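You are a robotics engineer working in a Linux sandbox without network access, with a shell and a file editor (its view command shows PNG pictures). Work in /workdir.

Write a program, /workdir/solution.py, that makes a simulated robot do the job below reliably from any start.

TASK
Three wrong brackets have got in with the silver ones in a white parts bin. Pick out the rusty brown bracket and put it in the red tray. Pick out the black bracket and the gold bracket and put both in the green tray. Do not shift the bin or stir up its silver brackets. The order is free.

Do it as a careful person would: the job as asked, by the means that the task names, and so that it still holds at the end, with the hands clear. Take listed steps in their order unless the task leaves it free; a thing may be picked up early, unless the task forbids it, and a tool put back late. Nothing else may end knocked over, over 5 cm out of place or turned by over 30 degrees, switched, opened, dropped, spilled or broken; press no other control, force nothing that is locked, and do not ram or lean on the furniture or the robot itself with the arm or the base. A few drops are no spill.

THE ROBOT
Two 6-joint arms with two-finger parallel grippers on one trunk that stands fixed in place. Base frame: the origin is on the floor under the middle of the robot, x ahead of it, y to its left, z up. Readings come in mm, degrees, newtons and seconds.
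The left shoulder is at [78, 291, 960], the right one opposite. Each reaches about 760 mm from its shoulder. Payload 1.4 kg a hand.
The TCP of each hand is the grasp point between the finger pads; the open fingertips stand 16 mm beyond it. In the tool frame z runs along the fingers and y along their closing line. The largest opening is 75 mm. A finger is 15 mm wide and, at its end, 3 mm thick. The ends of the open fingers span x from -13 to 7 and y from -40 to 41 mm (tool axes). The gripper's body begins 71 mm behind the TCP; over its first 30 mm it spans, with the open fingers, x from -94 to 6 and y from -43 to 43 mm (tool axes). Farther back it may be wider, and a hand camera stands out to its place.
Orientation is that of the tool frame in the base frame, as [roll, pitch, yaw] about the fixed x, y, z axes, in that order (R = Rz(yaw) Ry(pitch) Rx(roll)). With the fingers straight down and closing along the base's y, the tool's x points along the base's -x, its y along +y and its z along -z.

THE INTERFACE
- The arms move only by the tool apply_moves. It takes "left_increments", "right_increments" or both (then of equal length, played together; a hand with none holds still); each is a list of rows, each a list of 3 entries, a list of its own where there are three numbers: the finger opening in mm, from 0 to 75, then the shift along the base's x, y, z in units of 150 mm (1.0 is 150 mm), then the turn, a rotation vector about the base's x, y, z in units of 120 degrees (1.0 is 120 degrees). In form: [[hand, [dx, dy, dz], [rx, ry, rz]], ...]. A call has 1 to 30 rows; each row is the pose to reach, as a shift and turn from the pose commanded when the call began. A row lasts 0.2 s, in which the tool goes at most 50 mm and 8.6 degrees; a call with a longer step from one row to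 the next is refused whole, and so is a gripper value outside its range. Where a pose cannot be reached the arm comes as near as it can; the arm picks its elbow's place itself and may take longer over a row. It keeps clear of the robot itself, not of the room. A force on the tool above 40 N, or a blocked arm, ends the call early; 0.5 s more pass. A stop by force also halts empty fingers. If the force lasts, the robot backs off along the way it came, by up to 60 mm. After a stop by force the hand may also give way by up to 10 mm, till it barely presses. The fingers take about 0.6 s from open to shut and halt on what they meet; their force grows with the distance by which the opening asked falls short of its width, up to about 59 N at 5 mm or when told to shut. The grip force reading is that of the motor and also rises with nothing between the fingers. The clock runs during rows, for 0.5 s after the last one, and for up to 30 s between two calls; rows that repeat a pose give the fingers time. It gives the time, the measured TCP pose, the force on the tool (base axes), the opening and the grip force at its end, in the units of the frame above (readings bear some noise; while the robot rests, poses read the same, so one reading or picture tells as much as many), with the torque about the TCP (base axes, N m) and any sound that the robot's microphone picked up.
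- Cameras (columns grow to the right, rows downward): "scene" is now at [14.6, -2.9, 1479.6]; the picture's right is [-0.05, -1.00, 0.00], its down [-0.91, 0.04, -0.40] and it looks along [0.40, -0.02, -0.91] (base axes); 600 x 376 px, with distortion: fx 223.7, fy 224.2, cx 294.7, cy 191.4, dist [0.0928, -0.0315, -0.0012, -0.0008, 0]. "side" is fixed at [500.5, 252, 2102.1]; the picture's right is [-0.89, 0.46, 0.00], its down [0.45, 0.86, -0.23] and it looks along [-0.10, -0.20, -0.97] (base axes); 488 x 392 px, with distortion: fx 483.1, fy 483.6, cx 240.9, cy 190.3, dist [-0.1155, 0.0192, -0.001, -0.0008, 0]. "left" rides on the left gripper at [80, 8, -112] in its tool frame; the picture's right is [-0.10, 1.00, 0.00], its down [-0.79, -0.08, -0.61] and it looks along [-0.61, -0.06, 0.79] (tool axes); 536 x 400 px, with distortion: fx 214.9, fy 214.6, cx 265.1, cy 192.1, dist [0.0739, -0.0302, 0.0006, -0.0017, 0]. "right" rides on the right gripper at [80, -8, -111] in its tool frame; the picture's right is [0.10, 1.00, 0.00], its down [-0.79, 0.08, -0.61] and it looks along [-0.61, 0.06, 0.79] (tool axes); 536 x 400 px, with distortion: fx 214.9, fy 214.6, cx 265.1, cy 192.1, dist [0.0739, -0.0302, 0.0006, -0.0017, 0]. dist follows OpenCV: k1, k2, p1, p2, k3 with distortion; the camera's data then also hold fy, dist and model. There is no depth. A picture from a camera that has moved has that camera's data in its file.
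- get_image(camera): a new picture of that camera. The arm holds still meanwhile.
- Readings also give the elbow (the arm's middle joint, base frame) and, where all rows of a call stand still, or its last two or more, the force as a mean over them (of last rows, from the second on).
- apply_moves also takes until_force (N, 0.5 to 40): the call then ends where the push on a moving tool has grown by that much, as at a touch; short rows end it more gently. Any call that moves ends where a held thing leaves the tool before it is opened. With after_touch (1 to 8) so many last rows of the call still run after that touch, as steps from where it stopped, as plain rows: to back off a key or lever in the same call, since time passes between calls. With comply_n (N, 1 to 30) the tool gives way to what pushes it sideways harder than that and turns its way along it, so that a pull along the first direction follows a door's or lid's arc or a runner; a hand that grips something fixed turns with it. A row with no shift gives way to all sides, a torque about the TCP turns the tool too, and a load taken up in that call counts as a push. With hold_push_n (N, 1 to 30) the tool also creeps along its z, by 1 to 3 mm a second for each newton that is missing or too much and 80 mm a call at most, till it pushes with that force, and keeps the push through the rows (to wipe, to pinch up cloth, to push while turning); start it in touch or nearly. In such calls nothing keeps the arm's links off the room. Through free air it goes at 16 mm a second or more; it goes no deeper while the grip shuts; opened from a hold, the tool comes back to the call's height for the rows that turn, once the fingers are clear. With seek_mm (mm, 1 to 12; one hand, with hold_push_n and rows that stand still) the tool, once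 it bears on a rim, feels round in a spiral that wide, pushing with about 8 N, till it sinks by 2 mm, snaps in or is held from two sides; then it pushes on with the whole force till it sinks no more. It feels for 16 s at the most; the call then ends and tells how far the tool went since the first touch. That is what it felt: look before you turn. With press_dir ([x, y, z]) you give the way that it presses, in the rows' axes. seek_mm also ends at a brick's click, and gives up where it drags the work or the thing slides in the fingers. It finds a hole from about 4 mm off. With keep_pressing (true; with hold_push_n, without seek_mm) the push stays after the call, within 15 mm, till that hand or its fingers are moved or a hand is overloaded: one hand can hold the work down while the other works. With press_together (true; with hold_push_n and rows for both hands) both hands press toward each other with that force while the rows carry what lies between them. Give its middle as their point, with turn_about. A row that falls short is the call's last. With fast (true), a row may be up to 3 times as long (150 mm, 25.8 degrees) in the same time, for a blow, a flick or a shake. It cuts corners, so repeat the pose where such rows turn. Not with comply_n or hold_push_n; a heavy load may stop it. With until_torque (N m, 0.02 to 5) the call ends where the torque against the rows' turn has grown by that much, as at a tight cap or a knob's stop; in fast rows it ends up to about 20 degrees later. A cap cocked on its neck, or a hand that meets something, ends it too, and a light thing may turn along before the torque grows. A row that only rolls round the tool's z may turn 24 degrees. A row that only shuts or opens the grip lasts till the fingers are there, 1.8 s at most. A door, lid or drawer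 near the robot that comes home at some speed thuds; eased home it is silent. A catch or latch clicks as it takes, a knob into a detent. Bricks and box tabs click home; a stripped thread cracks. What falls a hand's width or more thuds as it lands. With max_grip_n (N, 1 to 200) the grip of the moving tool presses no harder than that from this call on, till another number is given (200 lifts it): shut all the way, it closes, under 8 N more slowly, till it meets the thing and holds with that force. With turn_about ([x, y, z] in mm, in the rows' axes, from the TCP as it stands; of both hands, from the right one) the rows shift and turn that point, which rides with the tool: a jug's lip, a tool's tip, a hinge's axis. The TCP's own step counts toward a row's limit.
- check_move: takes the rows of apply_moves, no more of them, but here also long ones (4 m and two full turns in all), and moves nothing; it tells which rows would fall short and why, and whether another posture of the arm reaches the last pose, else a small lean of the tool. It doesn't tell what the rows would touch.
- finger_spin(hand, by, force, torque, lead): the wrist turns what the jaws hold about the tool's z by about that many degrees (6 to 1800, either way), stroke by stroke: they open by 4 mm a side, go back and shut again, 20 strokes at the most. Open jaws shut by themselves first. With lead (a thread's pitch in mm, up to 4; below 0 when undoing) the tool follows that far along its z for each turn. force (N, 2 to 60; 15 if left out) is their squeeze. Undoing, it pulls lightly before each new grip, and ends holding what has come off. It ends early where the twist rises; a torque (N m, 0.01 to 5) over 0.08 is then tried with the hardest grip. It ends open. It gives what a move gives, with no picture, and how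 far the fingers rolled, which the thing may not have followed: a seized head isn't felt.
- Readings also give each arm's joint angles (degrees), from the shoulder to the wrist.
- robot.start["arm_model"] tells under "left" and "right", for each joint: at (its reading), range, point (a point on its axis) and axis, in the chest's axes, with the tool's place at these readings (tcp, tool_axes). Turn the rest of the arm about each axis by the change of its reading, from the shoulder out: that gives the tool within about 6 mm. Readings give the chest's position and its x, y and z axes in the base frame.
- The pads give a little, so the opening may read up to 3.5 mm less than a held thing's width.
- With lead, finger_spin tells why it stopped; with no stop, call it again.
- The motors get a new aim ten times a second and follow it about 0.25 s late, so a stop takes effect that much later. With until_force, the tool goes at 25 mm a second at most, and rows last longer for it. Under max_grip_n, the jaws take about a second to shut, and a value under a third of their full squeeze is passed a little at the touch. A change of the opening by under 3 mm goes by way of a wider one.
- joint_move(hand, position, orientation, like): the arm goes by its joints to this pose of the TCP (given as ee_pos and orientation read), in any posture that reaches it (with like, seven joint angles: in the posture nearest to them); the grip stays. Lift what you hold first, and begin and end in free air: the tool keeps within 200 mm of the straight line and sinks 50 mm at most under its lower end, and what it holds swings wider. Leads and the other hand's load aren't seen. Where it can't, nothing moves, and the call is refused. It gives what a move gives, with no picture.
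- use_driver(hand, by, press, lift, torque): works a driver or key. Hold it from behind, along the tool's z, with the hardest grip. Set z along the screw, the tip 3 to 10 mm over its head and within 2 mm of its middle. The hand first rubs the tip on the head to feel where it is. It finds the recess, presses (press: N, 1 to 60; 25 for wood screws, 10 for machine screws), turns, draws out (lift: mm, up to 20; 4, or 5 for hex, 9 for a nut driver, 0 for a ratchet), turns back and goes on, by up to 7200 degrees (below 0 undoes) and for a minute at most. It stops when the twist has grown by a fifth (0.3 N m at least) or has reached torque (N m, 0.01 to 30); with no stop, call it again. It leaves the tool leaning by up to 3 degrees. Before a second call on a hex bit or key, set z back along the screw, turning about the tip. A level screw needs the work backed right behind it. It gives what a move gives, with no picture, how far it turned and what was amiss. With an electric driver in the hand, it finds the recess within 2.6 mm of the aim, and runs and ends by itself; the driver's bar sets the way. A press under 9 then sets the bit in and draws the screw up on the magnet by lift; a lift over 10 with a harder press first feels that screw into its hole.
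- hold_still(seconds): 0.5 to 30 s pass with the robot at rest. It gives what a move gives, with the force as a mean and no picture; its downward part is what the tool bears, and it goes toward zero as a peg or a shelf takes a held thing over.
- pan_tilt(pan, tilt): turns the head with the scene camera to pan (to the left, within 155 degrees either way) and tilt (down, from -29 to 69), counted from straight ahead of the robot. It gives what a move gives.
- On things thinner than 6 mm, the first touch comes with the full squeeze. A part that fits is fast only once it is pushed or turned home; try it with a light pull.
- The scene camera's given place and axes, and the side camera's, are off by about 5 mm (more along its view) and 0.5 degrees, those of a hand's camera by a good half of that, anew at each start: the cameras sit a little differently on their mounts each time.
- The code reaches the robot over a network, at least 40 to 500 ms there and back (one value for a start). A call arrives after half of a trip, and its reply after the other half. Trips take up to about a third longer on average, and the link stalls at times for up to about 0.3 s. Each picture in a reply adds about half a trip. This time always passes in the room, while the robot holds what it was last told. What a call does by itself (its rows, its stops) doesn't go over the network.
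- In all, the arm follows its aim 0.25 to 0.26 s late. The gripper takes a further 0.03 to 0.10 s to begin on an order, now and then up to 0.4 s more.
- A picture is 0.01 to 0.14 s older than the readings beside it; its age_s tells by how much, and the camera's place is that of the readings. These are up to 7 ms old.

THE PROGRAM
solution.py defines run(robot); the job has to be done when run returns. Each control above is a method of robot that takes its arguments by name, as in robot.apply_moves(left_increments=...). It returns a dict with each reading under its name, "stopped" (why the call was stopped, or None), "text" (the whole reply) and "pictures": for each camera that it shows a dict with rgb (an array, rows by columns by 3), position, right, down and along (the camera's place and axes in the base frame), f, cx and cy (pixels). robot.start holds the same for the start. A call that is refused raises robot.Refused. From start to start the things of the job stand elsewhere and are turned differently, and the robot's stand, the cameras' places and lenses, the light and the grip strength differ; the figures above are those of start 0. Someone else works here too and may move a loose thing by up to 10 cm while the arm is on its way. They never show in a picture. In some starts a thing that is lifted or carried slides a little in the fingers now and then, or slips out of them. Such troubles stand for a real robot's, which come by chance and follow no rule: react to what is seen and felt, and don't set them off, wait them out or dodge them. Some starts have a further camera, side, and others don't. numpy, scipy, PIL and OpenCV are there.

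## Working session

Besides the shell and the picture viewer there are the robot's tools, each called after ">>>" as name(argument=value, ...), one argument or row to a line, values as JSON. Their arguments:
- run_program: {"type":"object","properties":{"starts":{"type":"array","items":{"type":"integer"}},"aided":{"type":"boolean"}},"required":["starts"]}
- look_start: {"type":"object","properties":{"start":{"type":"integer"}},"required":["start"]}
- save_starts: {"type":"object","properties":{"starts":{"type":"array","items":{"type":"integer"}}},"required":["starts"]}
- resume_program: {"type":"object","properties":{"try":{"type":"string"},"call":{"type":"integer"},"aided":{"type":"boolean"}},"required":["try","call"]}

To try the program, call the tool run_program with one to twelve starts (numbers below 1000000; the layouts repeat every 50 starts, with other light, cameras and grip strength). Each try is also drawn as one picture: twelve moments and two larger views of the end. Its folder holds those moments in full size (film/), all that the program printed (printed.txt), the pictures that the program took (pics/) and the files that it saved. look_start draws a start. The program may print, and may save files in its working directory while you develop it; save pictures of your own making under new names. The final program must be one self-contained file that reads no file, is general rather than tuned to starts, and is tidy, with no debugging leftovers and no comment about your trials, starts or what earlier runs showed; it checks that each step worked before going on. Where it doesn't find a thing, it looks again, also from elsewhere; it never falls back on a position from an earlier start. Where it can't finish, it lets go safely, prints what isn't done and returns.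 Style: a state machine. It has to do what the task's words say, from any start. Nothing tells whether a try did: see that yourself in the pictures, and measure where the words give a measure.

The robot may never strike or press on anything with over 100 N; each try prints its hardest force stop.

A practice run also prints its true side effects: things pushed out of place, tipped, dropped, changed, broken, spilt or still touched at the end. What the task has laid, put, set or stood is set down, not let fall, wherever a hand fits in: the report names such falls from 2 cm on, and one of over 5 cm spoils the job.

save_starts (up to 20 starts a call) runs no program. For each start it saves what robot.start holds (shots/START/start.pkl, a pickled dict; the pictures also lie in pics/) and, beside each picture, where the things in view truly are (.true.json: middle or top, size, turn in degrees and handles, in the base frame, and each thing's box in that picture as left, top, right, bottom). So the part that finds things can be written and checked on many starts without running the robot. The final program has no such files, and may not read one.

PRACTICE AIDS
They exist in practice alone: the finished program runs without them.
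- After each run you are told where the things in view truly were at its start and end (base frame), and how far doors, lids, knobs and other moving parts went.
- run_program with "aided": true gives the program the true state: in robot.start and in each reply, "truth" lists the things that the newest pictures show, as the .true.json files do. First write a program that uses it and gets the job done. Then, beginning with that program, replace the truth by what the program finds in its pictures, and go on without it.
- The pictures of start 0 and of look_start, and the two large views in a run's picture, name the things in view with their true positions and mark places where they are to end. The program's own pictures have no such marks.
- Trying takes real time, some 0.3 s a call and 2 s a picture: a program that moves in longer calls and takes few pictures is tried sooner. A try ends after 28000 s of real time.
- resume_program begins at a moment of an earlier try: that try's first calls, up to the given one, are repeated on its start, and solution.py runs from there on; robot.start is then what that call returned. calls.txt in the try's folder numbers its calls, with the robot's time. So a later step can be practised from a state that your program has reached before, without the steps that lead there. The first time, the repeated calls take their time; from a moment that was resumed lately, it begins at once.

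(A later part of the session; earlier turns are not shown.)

>>> run_program(
  starts=[340,341,342,343,344,345,346,347,348,349,70428,915237],
  aided=false,
)

```text
start 340: the program ran to its end; ended at 166 s after 92 calls; force stops 0; side effects: none; picture: runs/047_start340/film.png
truly, at the start (base frame, mm): black bracket middle [426.0, 20.0, 824.0], turned 0.0 degrees; pass tray middle [486.0, 214.0, 794.0], turned -38.0 degrees; yellow zinc bracket middle [426.0, -7.0, 824.0], turned 0.0 degrees; rusty bracket middle [426.0, 47.0, 824.0], turned 0.0 degrees; reject tray middle [350.0, -147.0, 794.0], turned -143.0 degrees; steel bracket middle [474.0, -19.0, 826.0], turned -13.0 degrees; steel bracket middle [473.0, -2.0, 829.0], turned 153.0 degrees; steel bracket middle [472.0, 1.0, 829.0], turned 153.0 degrees; steel bracket middle [474.0, 57.0, 824.0], turned -179.0 degrees; steel bracket middle [467.0, 12.0, 824.0], turned 117.0 degrees; white parts bin middle [450.0, 20.0, 813.0], turned -90.0 degrees; steel bracket middle [475.0, 12.0, 827.0], turned 165.0 degrees; steel bracket middle [478.0, 41.0, 824.0], turned 177.0 degrees; steel bracket middle [492.0, 3.0, 831.0], turned 85.0 degrees; steel bracket middle [485.0, 26.0, 826.0], turned -93.0 degrees; steel bracket middle [621.0, 274.0, 784.0], turned -26.0 degrees
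truly, at the end (base frame, mm): black bracket middle [471.0, 227.0, 788.0], turned 50.0 degrees; pass tray middle [486.0, 214.0, 794.0], turned -38.0 degrees; yellow zinc bracket middle [506.0, 205.0, 788.0], turned 48.0 degrees; rusty bracket middle [352.0, -146.0, 788.0], turned 29.0 degrees; reject tray middle [350.0, -147.0, 794.0], turned -143.0 degrees; steel bracket middle [474.0, 57.0, 824.0], turned -179.0 degrees; steel bracket middle [621.0, 340.0, 783.0], turned 8.0 degrees; steel bracket middle [474.0, -19.0, 826.0], turned -13.0 degrees; steel bracket middle [478.0, 41.0, 824.0], turned 177.0 degrees; steel bracket middle [621.0, 274.0, 784.0], turned -26.0 degrees; steel bracket middle [473.0, -2.0, 829.0], turned 153.0 degrees; steel bracket middle [472.0, 1.0, 829.0], turned 153.0 degrees; white parts bin middle [450.0, 20.0, 813.0], turned -90.0 degrees; steel bracket middle [485.0, 26.0, 826.0], turned -93.0 degrees; steel bracket middle [467.0, 12.0, 824.0], turned 118.0 degrees; steel bracket middle [492.0, 3.0, 831.0], turned 86.0 degrees
truly, parts that move: right cupboard left door turns from 0 (shut) to 100 (open) degrees: 0 at the start, 0 to 0 on the way, 0 at the end; lamp button slides from 0 (shut) to 2 (open) mm: -0 at the start, -0 to -0 on the way, -0 at the end

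start 341: the program ran to its end; ended at 191 s after 83 calls; force stops 0; side effects: none; picture: runs/047_start341/film.png
truly, at the start (base frame, mm): black bracket middle [476.0, 20.0, 824.0], turned 0.0 degrees; pass tray middle [449.0, 249.0, 794.0], turned 91.0 degrees; yellow zinc bracket middle [476.0, -7.0, 824.0], turned 0.0 degrees; rusty bracket middle [476.0, 47.0, 824.0], turned 0.0 degrees; reject tray middle [398.0, -206.0, 794.0], turned 132.0 degrees; steel bracket middle [524.0, 57.0, 824.0], turned -179.0 degrees; white parts bin middle [500.0, 20.0, 813.0], turned -90.0 degrees; steel bracket middle [528.0, 41.0, 824.0], turned 177.0 degrees; steel bracket middle [517.0, 12.0, 824.0], turned 117.0 degrees; steel bracket middle [525.0, 12.0, 827.0], turned 165.0 degrees; steel bracket middle [522.0, 1.0, 829.0], turned 153.0 degrees; steel bracket middle [535.0, 26.0, 826.0], turned -93.0 degrees; steel bracket middle [523.0, -2.0, 829.0], turned 153.0 degrees; steel bracket middle [524.0, -19.0, 826.0], turned -13.0 degrees; steel bracket middle [527.0, -18.0, 824.0], turned -11.0 degrees; steel bracket middle [542.0, 3.0, 831.0], turned 85.0 degrees
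truly, at the end (base frame, mm): black bracket middle [450.0, 269.0, 788.0], turned -2.0 degrees; pass tray middle [449.0, 249.0, 794.0], turned 91.0 degrees; yellow zinc bracket middle [452.0, 228.0, 788.0], turned -8.0 degrees; rusty bracket middle [400.0, -205.0, 788.0], turned 18.0 degrees; reject tray middle [398.0, -206.0, 794.0], turned 132.0 degrees; steel bracket middle [524.0, 57.0, 824.0], turned -179.0 degrees; steel bracket middle [524.0, -19.0, 826.0], turned -13.0 degrees; steel bracket middle [527.0, -18.0, 824.0], turned -11.0 degrees
truly, parts that move: lamp button slides from 0 (shut) to 2 (open) mm: -0 at the start, -0 to -0 on the way, -0 at the end

start 342: the program ran to its end; ended at 178 s after 81 calls; force stops 0; side effects: none; picture: runs/047_start342/film.png
truly, at the start (base frame, mm): black bracket middle [426.0, 20.0, 824.0], turned 0.0 degrees; pass tray middle [390.0, 226.0, 794.0], turned -100.0 degrees; yellow zinc bracket middle [426.0, -7.0, 824.0], turned 0.0 degrees; rusty bracket middle [426.0, 47.0, 824.0], turned 0.0 degrees; reject tray middle [555.0, -195.0, 794.0], turned -66.0 degrees; steel bracket middle [474.0, 57.0, 824.0], turned -179.0 degrees; steel bracket middle [478.0, 41.0, 824.0], turned 177.0 degrees; white parts bin middle [450.0, 20.0, 813.0], turned -90.0 degrees; steel bracket middle [467.0, 12.0, 824.0], turned 117.0 degrees; steel bracket middle [475.0, 12.0, 827.0], turned 165.0 degrees; steel bracket middle [485.0, 26.0, 826.0], turned -93.0 degrees; steel bracket middle [474.0, -19.0, 826.0], turned -13.0 degrees; steel bracket middle [472.0, 1.0, 829.0], turned 153.0 degrees; steel bracket middle [473.0, -2.0, 829.0], turned 153.0 degrees; steel bracket middle [492.0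, 3.0, 831.0], turned 85.0 degrees; steel bracket middle [621.0, 274.0, 784.0], turned -26.0 degrees
truly, at the end (base frame, mm): black bracket middle [395.0, 246.0, 788.0], turned -11.0 degrees; pass tray middle [390.0, 226.0, 794.0], turned -100.0 degrees; yellow zinc bracket middle [387.0, 206.0, 788.0], turned -18.0 degrees; rusty bracket middle [554.0, -195.0, 788.0], turned 14.0 degrees; reject tray middle [555.0, -195.0, 794.0], turned -66.0 degrees; steel bracket middle [474.0, 57.0, 824.0], turned -179.0 degrees; steel bracket middle [621.0, 340.0, 783.0], turned 8.0 degrees; steel bracket middle [478.0, 41.0, 824.0], turned 177.0 degrees; steel bracket middle [621.0, 274.0, 784.0], turned -26.0 degrees; steel bracket middle [474.0, -19.0, 826.0], turned -13.0 degrees; white parts bin middle [450.0, 20.0, 813.0], turned -90.0 degrees; steel bracket middle [485.0, 26.0, 826.0], turned -93.0 degrees; steel bracket middle [467.0, 12.0, 824.0], turned 118.0 degrees; steel bracket middle [475.0, 12.0, 827.0], turned 165.0 degrees; pocket tray middle [632.0, 480.0, 784.0], turned -90.0 degrees; steel bracket middle [473.0, -2.0, 829.0], turned 153.0 degrees
truly, parts that move: lamp button slides from 0 (shut) to 2 (open) mm: -0 at the start, -0 to -0 on the way, -0 at the end; lamp head turns from -30 (shut) to 45 (open) degrees: 45 at the start, 45 to 45 on the way, 45 at the end

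start 343: the program ran to its end; ended at 206 s after 81 calls; force stops 0; side effects: none; picture: runs/047_start343/film.png
truly, at the start (base frame, mm): black bracket middle [476.0, 70.0, 824.0], turned 0.0 degrees; pass tray middle [524.0, 304.0, 794.0], turned 5.0 degrees; yellow zinc bracket middle [476.0, 43.0, 824.0], turned 0.0 degrees; rusty bracket middle [476.0, 97.0, 824.0], turned 0.0 degrees; reject tray middle [488.0, -122.0, 794.0], turned 118.0 degrees; steel bracket middle [524.0, 107.0, 824.0], turned -179.0 degrees; steel bracket middle [528.0, 91.0, 824.0], turned 177.0 degrees; white parts bin middle [500.0, 70.0, 813.0], turned -90.0 degrees; steel bracket middle [517.0, 62.0, 824.0], turned 117.0 degrees; steel bracket middle [525.0, 62.0, 827.0], turned 165.0 degrees; steel bracket middle [535.0, 76.0, 826.0], turned -93.0 degrees; steel bracket middle [522.0, 51.0, 829.0], turned 153.0 degrees; steel bracket middle [523.0, 48.0, 829.0], turned 153.0 degrees; steel bracket middle [542.0, 53.0, 831.0], turned 85.0 degrees; steel bracket middle [524.0, 31.0, 826.0], turned -13.0 degrees; steel bracket middle [671.0, 323.0, 784.0], turned -26.0 degrees
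truly, at the end (base frame, mm): black bracket middle [503.0, 303.0, 788.0], turned -43.0 degrees; pass tray middle [524.0, 304.0, 794.0], turned 5.0 degrees; yellow zinc bracket middle [545.0, 304.0, 788.0], turned -70.0 degrees; rusty bracket middle [491.0, -120.0, 788.0], turned 21.0 degrees; reject tray middle [488.0, -122.0, 794.0], turned 118.0 degrees; steel bracket middle [524.0, 107.0, 824.0], turned -179.0 degrees; steel bracket middle [528.0, 91.0, 824.0], turned 177.0 degrees; white parts bin middle [500.0, 70.0, 813.0], turned -90.0 degrees; steel bracket middle [535.0, 76.0, 826.0], turned -93.0 degrees; steel bracket middle [517.0, 62.0, 824.0], turned 118.0 degrees; steel bracket middle [525.0, 62.0, 827.0], turned 165.0 degrees

start 344: the program ran to its end; ended at 178 s after 83 calls; force stops 0; side effects: none; picture: runs/047_start344/film.png
truly, at the start (base frame, mm): black bracket middle [376.0, 70.0, 824.0], turned 0.0 degrees; pass tray middle [459.0, 212.0, 794.0], turned 67.0 degrees; yellow zinc bracket middle [376.0, 43.0, 824.0], turned 0.0 degrees; rusty bracket middle [376.0, 97.0, 824.0], turned 0.0 degrees; reject tray middle [312.0, -167.0, 794.0], turned -113.0 degrees; steel bracket middle [424.0, 107.0, 824.0], turned -179.0 degrees; steel bracket middle [428.0, 91.0, 824.0], turned 177.0 degrees; steel bracket middle [417.0, 62.0, 824.0], turned 117.0 degrees; white parts bin middle [400.0, 70.0, 813.0], turned -90.0 degrees; steel bracket middle [425.0, 62.0, 827.0], turned 165.0 degrees; steel bracket middle [435.0, 76.0, 826.0], turned -93.0 degrees; steel bracket middle [424.0, 31.0, 826.0], turned -13.0 degrees; steel bracket middle [442.0, 53.0, 831.0], turned 85.0 degrees; steel bracket middle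 [571.0, 324.0, 784.0], turned -26.0 degrees; steel bracket middle [625.0, 250.0, 784.0], turned -85.0 degrees; steel bracket middle [571.0, 390.0, 783.0], turned 8.0 degrees
truly, at the end (base frame, mm): black bracket middle [469.0, 231.0, 788.0], turned -23.0 degrees; pass tray middle [459.0, 212.0, 794.0], turned 67.0 degrees; yellow zinc bracket middle [454.0, 193.0, 788.0], turned -28.0 degrees; rusty bracket middle [310.0, -168.0, 788.0], turned 39.0 degrees; reject tray middle [312.0, -167.0, 794.0], turned -113.0 degrees; steel bracket middle [424.0, 107.0, 824.0], turned -179.0 degrees; steel bracket middle [571.0, 390.0, 783.0], turned 8.0 degrees; steel bracket middle [428.0, 91.0, 824.0], turned 177.0 degrees; steel bracket middle [571.0, 324.0, 784.0], turned -26.0 degrees; steel bracket middle [435.0, 76.0, 826.0], turned -93.0 degrees; white parts bin middle [400.0, 70.0, 813.0], turned -90.0 degrees; task lamp middle [646.0, -388.0, 982.0], turned -90.0 degrees; steel bracket middle [417.0, 62.0, 824.0], turned 118.0 degrees; steel bracket middle [425.0, 62.0, 827.0], turned 165.0 degrees; steel bracket middle [422.0, 50.0, 829.0], turned 153.0 degrees; steel bracket middle [423.0, 48.0, 829.0], turned 153.0 degrees
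truly, parts that move: lamp button slides from 0 (shut) to 2 (open) mm: -0 at the start, -0 to -0 on the way, -0 at the end; right cupboard left door turns from 0 (shut) to 100 (open) degrees: 0 at the start, 0 to 0 on the way, 0 at the end

start 345: the program ran to its end; ended at 185 s after 90 calls; force stops 0; side effects: none; picture: runs/047_start345/film.png
truly, at the start (base frame, mm): black bracket middle [476.0, 20.0, 824.0], turned 0.0 degrees; pass tray middle [549.0, 215.0, 794.0], turned 148.0 degrees; yellow zinc bracket middle [476.0, -7.0, 824.0], turned 0.0 degrees; rusty bracket middle [476.0, 47.0, 824.0], turned 0.0 degrees; reject tray middle [423.0, -138.0, 794.0], turned -75.0 degrees; steel bracket middle [524.0, 57.0, 824.0], turned -179.0 degrees; white parts bin middle [500.0, 20.0, 813.0], turned -90.0 degrees; steel bracket middle [528.0, 41.0, 824.0], turned 177.0 degrees; steel bracket middle [517.0, 12.0, 824.0], turned 117.0 degrees; steel bracket middle [525.0, 12.0, 827.0], turned 165.0 degrees; steel bracket middle [535.0, 26.0, 826.0], turned -93.0 degrees; steel bracket middle [522.0, 1.0, 829.0], turned 153.0 degrees; steel bracket middle [523.0, -2.0, 829.0], turned 153.0 degrees; steel bracket middle [524.0, -19.0, 826.0], turned -13.0 degrees; steel bracket middle [542.0, 3.0, 831.0], turned 85.0 degrees; steel bracket middle [671.0, 274.0, 784.0], turned -26.0 degrees
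truly, at the end (base frame, mm): black bracket middle [532.0, 228.0, 788.0], turned 65.0 degrees; pass tray middle [549.0, 215.0, 794.0], turned 148.0 degrees; yellow zinc bracket middle [568.0, 205.0, 788.0], turned 48.0 degrees; rusty bracket middle [427.0, -136.0, 788.0], turned 23.0 degrees; reject tray middle [423.0, -138.0, 794.0], turned -75.0 degrees; steel bracket middle [524.0, 57.0, 824.0], turned -179.0 degrees; steel bracket middle [528.0, 41.0, 824.0], turned 177.0 degrees
truly, parts that move: right cupboard left door turns from 0 (shut) to 100 (open) degrees: 0 at the start, 0 to 0 on the way, 0 at the end

start 346: the program ran to its end; ended at 189 s after 86 calls; force stops 0; side effects: none; picture: runs/047_start346/film.png
truly, at the start (base frame, mm): black bracket middle [476.0, 20.0, 824.0], turned 0.0 degrees; pass tray middle [429.0, 175.0, 794.0], turned 75.0 degrees; yellow zinc bracket middle [476.0, -7.0, 824.0], turned 0.0 degrees; rusty bracket middle [476.0, 47.0, 824.0], turned 0.0 degrees; reject tray middle [458.0, -153.0, 794.0], turned 56.0 degrees; steel bracket middle [524.0, 57.0, 824.0], turned -179.0 degrees; steel bracket middle [524.0, -19.0, 826.0], turned -13.0 degrees; steel bracket middle [527.0, -18.0, 824.0], turned -11.0 degrees; white parts bin middle [500.0, 20.0, 813.0], turned -90.0 degrees; steel bracket middle [523.0, -2.0, 829.0], turned 153.0 degrees; steel bracket middle [528.0, 41.0, 824.0], turned 177.0 degrees; steel bracket middle [522.0, 1.0, 829.0], turned 153.0 degrees; steel bracket middle [517.0, 12.0, 824.0], turned 117.0 degrees; steel bracket middle [525.0, 12.0, 827.0], turned 165.0 degrees; steel bracket middle [535.0, 26.0, 826.0], turned -93.0 degrees; steel bracket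 middle [542.0, 3.0, 831.0], turned 85.0 degrees
truly, at the end (base frame, mm): black bracket middle [436.0, 194.0, 788.0], turned -10.0 degrees; pass tray middle [429.0, 175.0, 794.0], turned 75.0 degrees; yellow zinc bracket middle [424.0, 154.0, 788.0], turned -20.0 degrees; rusty bracket middle [458.0, -153.0, 788.0], turned 19.0 degrees; reject tray middle [458.0, -153.0, 794.0], turned 56.0 degrees; steel bracket middle [524.0, 57.0, 824.0], turned -179.0 degrees; steel bracket middle [524.0, -19.0, 826.0], turned -13.0 degrees

start 347: the program ran to its end; ended at 174 s after 86 calls; force stops 0; side effects: none; picture: runs/047_start347/film.png
truly, at the start (base frame, mm): black bracket middle [426.0, 20.0, 824.0], turned 0.0 degrees; pass tray middle [401.0, 228.0, 794.0], turned -28.0 degrees; yellow zinc bracket middle [426.0, -7.0, 824.0], turned 0.0 degrees; rusty bracket middle [426.0, 47.0, 824.0], turned 0.0 degrees; reject tray middle [392.0, -120.0, 794.0], turned 149.0 degrees; steel bracket middle [474.0, -19.0, 826.0], turned -13.0 degrees; steel bracket middle [473.0, -2.0, 829.0], turned 153.0 degrees; steel bracket middle [472.0, 1.0, 829.0], turned 153.0 degrees; steel bracket middle [477.0, -18.0, 824.0], turned -11.0 degrees; steel bracket middle [467.0, 12.0, 824.0], turned 117.0 degrees; white parts bin middle [450.0, 20.0, 813.0], turned -90.0 degrees; steel bracket middle [475.0, 12.0, 827.0], turned 165.0 degrees; steel bracket middle [474.0, 57.0, 824.0], turned -179.0 degrees; steel bracket middle [492.0, 3.0, 831.0], turned 85.0 degrees; steel bracket middle [478.0, 41.0, 824.0], turned 177.0 degrees; steel bracket middle [485.0, 26.0, 826.0], turned -93.0 degrees
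truly, at the end (base frame, mm): black bracket middle [420.0, 220.0, 788.0], turned 50.0 degrees; pass tray middle [401.0, 228.0, 794.0], turned -28.0 degrees; yellow zinc bracket middle [383.0, 240.0, 788.0], turned 67.0 degrees; rusty bracket middle [395.0, -121.0, 788.0], turned 31.0 degrees; reject tray middle [392.0, -120.0, 794.0], turned 149.0 degrees; steel bracket middle [474.0, 57.0, 824.0], turned -179.0 degrees; steel bracket middle [621.0, 340.0, 783.0], turned 8.0 degrees; steel bracket middle [474.0, -19.0, 826.0], turned -13.0 degrees; steel bracket middle [477.0, -18.0, 824.0], turned -11.0 degrees; steel bracket middle [621.0, 274.0, 784.0], turned -26.0 degrees; steel bracket middle [478.0, 41.0, 824.0], turned 177.0 degrees; steel bracket middle [473.0, -2.0, 829.0], turned 153.0 degrees; steel bracket middle [472.0, 1.0, 829.0], turned 153.0 degrees; steel bracket middle [467.0, 12.0, 824.0], turned 118.0 degrees; pocket tray middle [632.0, 480.0, 784.0], turned -90.0 degrees; white parts bin middle [450.0, 20.0, 813.0], turned -90.0 degrees
truly, parts that move: lamp button slides from 0 (shut) to 2 (open) mm: -0 at the start, -0 to -0 on the way, -0 at the end

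start 348: the program ran to its end; ended at 183 s after 83 calls; force stops 0; side effects: none; picture: runs/047_start348/film.png
truly, at the start (base frame, mm): black bracket middle [426.0, 20.0, 824.0], turned 0.0 degrees; pass tray middle [500.0, 247.0, 794.0], turned -140.0 degrees; yellow zinc bracket middle [426.0, -7.0, 824.0], turned 0.0 degrees; rusty bracket middle [426.0, 47.0, 824.0], turned 0.0 degrees; reject tray middle [451.0, -205.0, 794.0], turned -151.0 degrees; steel bracket middle [474.0, -19.0, 826.0], turned -13.0 degrees; steel bracket middle [473.0, -2.0, 829.0], turned 153.0 degrees; steel bracket middle [472.0, 1.0, 829.0], turned 153.0 degrees; steel bracket middle [477.0, -18.0, 824.0], turned -11.0 degrees; steel bracket middle [467.0, 12.0, 824.0], turned 117.0 degrees; white parts bin middle [450.0, 20.0, 813.0], turned -90.0 degrees; steel bracket middle [475.0, 12.0, 827.0], turned 165.0 degrees; steel bracket middle [492.0, 3.0, 831.0], turned 85.0 degrees; steel bracket middle [485.0, 26.0, 826.0], turned -93.0 degrees; steel bracket middle [474.0, 57.0, 824.0], turned -179.0 degrees; steel bracket middle [478.0, 41.0, 824.0], turned 177.0 degrees
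truly, at the end (base frame, mm): black bracket middle [516.0, 262.0, 788.0], turned -49.0 degrees; pass tray middle [500.0, 247.0, 794.0], turned -140.0 degrees; yellow zinc bracket middle [484.0, 234.0, 788.0], turned -54.0 degrees; rusty bracket middle [451.0, -205.0, 788.0], turned 14.0 degrees; reject tray middle [451.0, -205.0, 794.0], turned -151.0 degrees; steel bracket middle [474.0, 57.0, 824.0], turned -179.0 degrees; steel bracket middle [621.0, 340.0, 783.0], turned 8.0 degrees; steel bracket middle [621.0, 274.0, 784.0], turned -26.0 degrees; steel bracket middle [478.0, 41.0, 824.0], turned 177.0 degrees; steel bracket middle [474.0, -19.0, 826.0], turned -13.0 degrees; steel bracket middle [477.0, -18.0, 824.0], turned -11.0 degrees; lamp button middle [646.0, -426.0, 802.0], slid to -0.0 (shut 0.0, open 2.0); steel bracket middle [473.0, -2.0, 829.0], turned 153.0 degrees; steel bracket middle [472.0, 1.0, 829.0], turned 153.0 degrees; steel bracket middle [485.0, 26.0, 826.0], turned -93.0 degrees; white parts bin middle [450.0, 20.0, 813.0], turned -90.0 degrees
truly, parts that move: lamp button slides from 0 (shut) to 2 (open) mm: -0 at the start, -0 to -0 on the way, -0 at the end

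start 349: the program ran to its end; ended at 194 s after 84 calls; force stops 0; side effects: none; picture: runs/047_start349/film.png
truly, at the start (base frame, mm): black bracket middle [426.0, -30.0, 824.0], turned 0.0 degrees; pass tray middle [357.0, 168.0, 794.0], turned -133.0 degrees; yellow zinc bracket middle [426.0, -57.0, 824.0], turned 0.0 degrees; rusty bracket middle [426.0, -3.0, 824.0], turned 0.0 degrees; reject tray middle [469.0, -257.0, 794.0], turned 0.0 degrees; steel bracket middle [474.0, -69.0, 826.0], turned -13.0 degrees; steel bracket middle [473.0, -52.0, 829.0], turned 153.0 degrees; steel bracket middle [477.0, -68.0, 824.0], turned -11.0 degrees; steel bracket middle [472.0, -49.0, 829.0], turned 153.0 degrees; steel bracket middle [467.0, -38.0, 824.0], turned 117.0 degrees; steel bracket middle [475.0, -38.0, 827.0], turned 165.0 degrees; white parts bin middle [450.0, -30.0, 813.0], turned -90.0 degrees; steel bracket middle [492.0, -47.0, 831.0], turned 85.0 degrees; steel bracket middle [485.0, -24.0, 826.0], turned -93.0 degrees; steel bracket middle [478.0, -9.0, 824.0], turned 177.0 degrees; steel bracket middle [474.0, 7.0, 824.0], turned -179.0 degrees
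truly, at the end (base frame, mm): black bracket middle [344.0, 153.0, 788.0], turned -43.0 degrees; pass tray middle [357.0, 168.0, 794.0], turned -133.0 degrees; yellow zinc bracket middle [374.0, 182.0, 788.0], turned -37.0 degrees; rusty bracket middle [470.0, -257.0, 788.0], turned 5.0 degrees; reject tray middle [469.0, -257.0, 794.0], turned 0.0 degrees; steel bracket middle [474.0, -69.0, 826.0], turned -13.0 degrees; steel bracket middle [477.0, -68.0, 824.0], turned -11.0 degrees; steel bracket middle [473.0, -52.0, 829.0], turned 153.0 degrees; steel bracket middle [621.0, 290.0, 783.0], turned 8.0 degrees; steel bracket middle [472.0, -49.0, 829.0], turned 153.0 degrees; steel bracket middle [467.0, -38.0, 824.0], turned 118.0 degrees; steel bracket middle [492.0, -47.0, 831.0], turned 86.0 degrees; steel bracket middle [475.0, -38.0, 827.0], turned 165.0 degrees; steel bracket middle [621.0, 224.0, 784.0], turned -26.0 degrees; pocket tray middle [632.0, 430.0, 784.0], turned -90.0 degrees; steel bracket middle [474.0, 7.0, 824.0], turned -179.0 degrees

start 70428: the program ran to its end; ended at 206 s after 87 calls; force stops 0; side effects: none; picture: runs/047_start70428/film.png
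truly, at the start (base frame, mm): black bracket middle [287.0, 315.0, 824.0], turned 45.0 degrees; pass tray middle [136.0, 537.0, 794.0], turned -118.0 degrees; yellow zinc bracket middle [306.0, 296.0, 824.0], turned 45.0 degrees; rusty bracket middle [268.0, 334.0, 824.0], turned 45.0 degrees; reject tray middle [409.0, 93.0, 794.0], turned 132.0 degrees; steel bracket middle [346.0, 350.0, 831.0], turned 130.0 degrees; steel bracket middle [334.0, 334.0, 829.0], turned -162.0 degrees; steel bracket middle [336.0, 333.0, 829.0], turned -162.0 degrees; steel bracket middle [324.0, 361.0, 826.0], turned -48.0 degrees; steel bracket middle [327.0, 345.0, 827.0], turned -150.0 degrees; steel bracket middle [309.0, 366.0, 824.0], turned -138.0 degrees; steel bracket middle [322.0, 339.0, 824.0], turned 162.0 degrees; steel bracket middle [295.0, 376.0, 824.0], turned -134.0 degrees; steel bracket middle [349.0, 322.0, 826.0], turned 32.0 degrees; steel bracket middle [350.0, 325.0, 824.0], turned 34.0 degrees; white parts bin middle [304.0, 332.0, 813.0], turned -45.0 degrees
truly, at the end (base frame, mm): black bracket middle [125.0, 519.0, 789.0], turned 152.0 degrees; pass tray middle [136.0, 537.0, 794.0], turned -118.0 degrees; yellow zinc bracket middle [143.0, 559.0, 789.0], turned 151.0 degrees; rusty bracket middle [409.0, 91.0, 788.0], turned -29.0 degrees; reject tray middle [409.0, 93.0, 794.0], turned 132.0 degrees; steel bracket middle [295.0, 376.0, 824.0], turned -134.0 degrees; steel bracket middle [309.0, 367.0, 824.0], turned -138.0 degrees; steel bracket middle [324.0, 361.0, 826.0], turned -48.0 degrees; steel bracket middle [246.0, 633.0, 784.0], turned 19.0 degrees; steel bracket middle [327.0, 345.0, 827.0], turned -150.0 degrees; steel bracket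 middle [322.0, 339.0, 824.0], turned 163.0 degrees; steel bracket middle [346.0, 350.0, 831.0], turned 131.0 degrees; steel bracket middle [334.0, 334.0, 829.0], turned -162.0 degrees; steel bracket middle [336.0, 333.0, 829.0], turned -162.0 degrees; white parts bin middle [304.0, 332.0, 813.0], turned -45.0 degrees; steel bracket middle [198.0, 680.0, 783.0], turned 53.0 degrees
truly, parts that move: lamp button slides from 0 (shut) to 2 (open) mm: -0 at the start, -0 to -0 on the way, -0 at the end; right cupboard left door turns from 0 (shut) to 100 (open) degrees: 0 at the start, 0 to 0 on the way, 0 at the end

start 915237: the program ran to its end; ended at 201 s after 83 calls; force stops 0; side effects: none; picture: runs/047_start915237/film.png
truly, at the start (base frame, mm): black bracket middle [376.0, 20.0, 824.0], turned 0.0 degrees; pass tray middle [385.0, 279.0, 794.0], turned 30.0 degrees; yellow zinc bracket middle [376.0, -7.0, 824.0], turned 0.0 degrees; rusty bracket middle [376.0, 47.0, 824.0], turned 0.0 degrees; reject tray middle [305.0, -116.0, 794.0], turned 155.0 degrees; steel bracket middle [424.0, 57.0, 824.0], turned -179.0 degrees; steel bracket middle [424.0, -19.0, 826.0], turned -13.0 degrees; steel bracket middle [423.0, -2.0, 829.0], turned 153.0 degrees; steel bracket middle [422.0, 1.0, 829.0], turned 153.0 degrees; steel bracket middle [427.0, -18.0, 824.0], turned -11.0 degrees; steel bracket middle [428.0, 41.0, 824.0], turned 177.0 degrees; steel bracket middle [417.0, 12.0, 824.0], turned 117.0 degrees; steel bracket middle [425.0, 12.0, 827.0], turned 165.0 degrees; white parts bin middle [400.0, 20.0, 813.0], turned -90.0 degrees; steel bracket middle [435.0, 26.0, 826.0], turned -93.0 degrees; steel bracket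 middle [442.0, 3.0, 831.0], turned 85.0 degrees
truly, at the end (base frame, mm): black bracket middle [368.0, 268.0, 788.0], turned -66.0 degrees; pass tray middle [385.0, 279.0, 794.0], turned 30.0 degrees; yellow zinc bracket middle [403.0, 287.0, 788.0], turned -48.0 degrees; rusty bracket middle [305.0, -117.0, 788.0], turned 52.0 degrees; reject tray middle [305.0, -116.0, 794.0], turned 155.0 degrees; steel bracket middle [571.0, 340.0, 783.0], turned 8.0 degrees; steel bracket middle [571.0, 274.0, 784.0], turned -26.0 degrees; steel bracket middle [424.0, 57.0, 824.0], turned -179.0 degrees; steel bracket middle [428.0, 41.0, 824.0], turned 177.0 degrees; pocket tray middle [582.0, 480.0, 784.0], turned -90.0 degrees; steel bracket middle [424.0, -19.0, 826.0], turned -13.0 degrees; steel bracket middle [435.0, 26.0, 826.0], turned -93.0 degrees; white parts bin middle [400.0, 20.0, 813.0], turned -90.0 degrees; steel bracket middle [417.0, 12.0, 824.0], turned 118.0 degrees; steel bracket middle [425.0, 12.0, 827.0], turned 165.0 degrees; steel bracket middle [423.0, -2.0, 829.0], turned 153.0 degrees
```

```bash
cd /workdir; cmp solution.py runs/047_start915237/solution.py && echo "solution.py is the file that ran"; cat runs/047_*/printed.txt | wc -c
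```

```text
solution.py is the file that ran
0
```

View /workdir/runs/047_start915237/film.png

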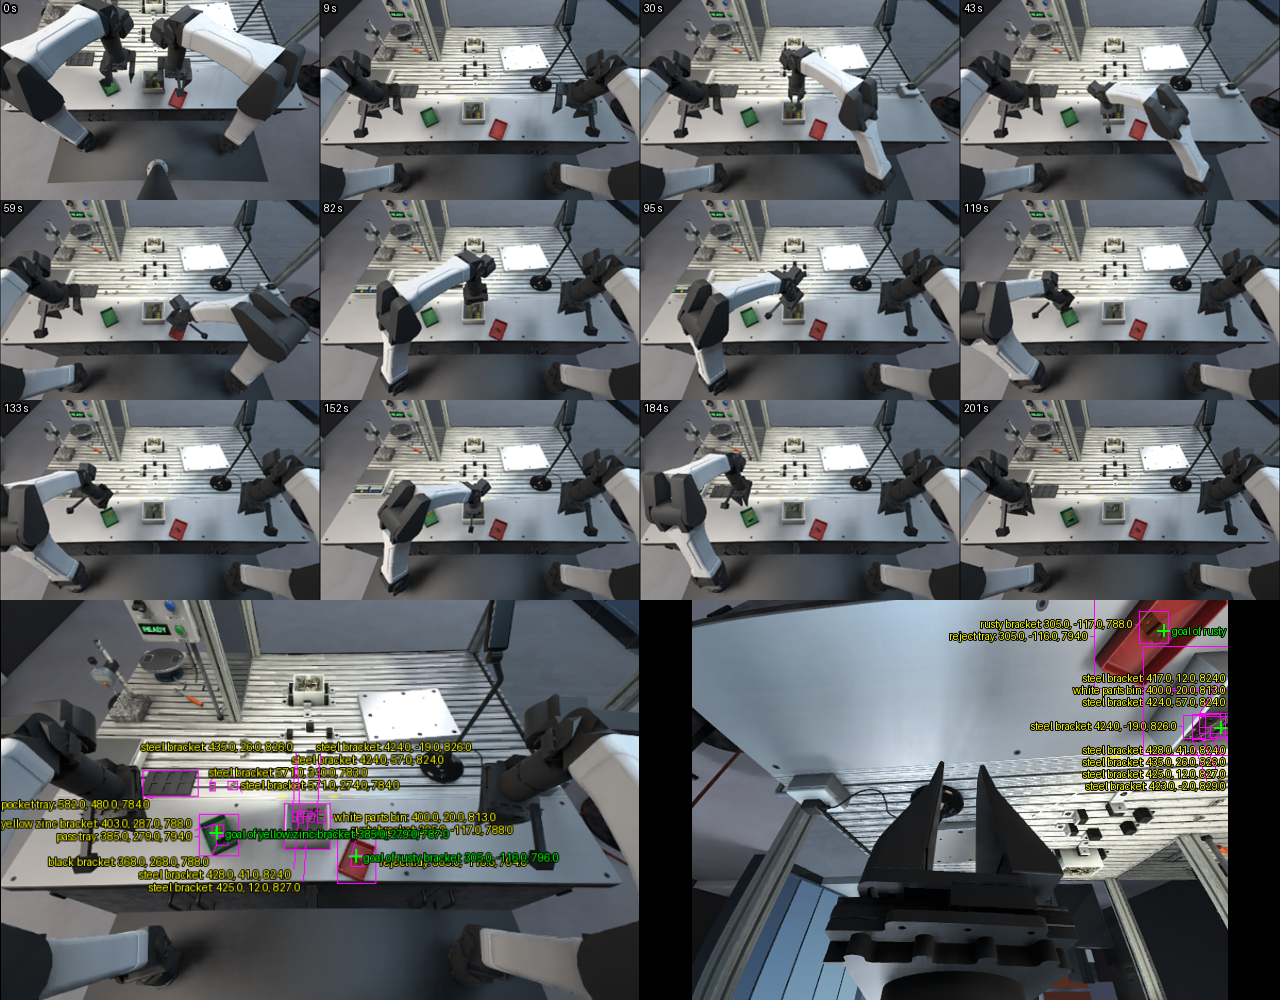

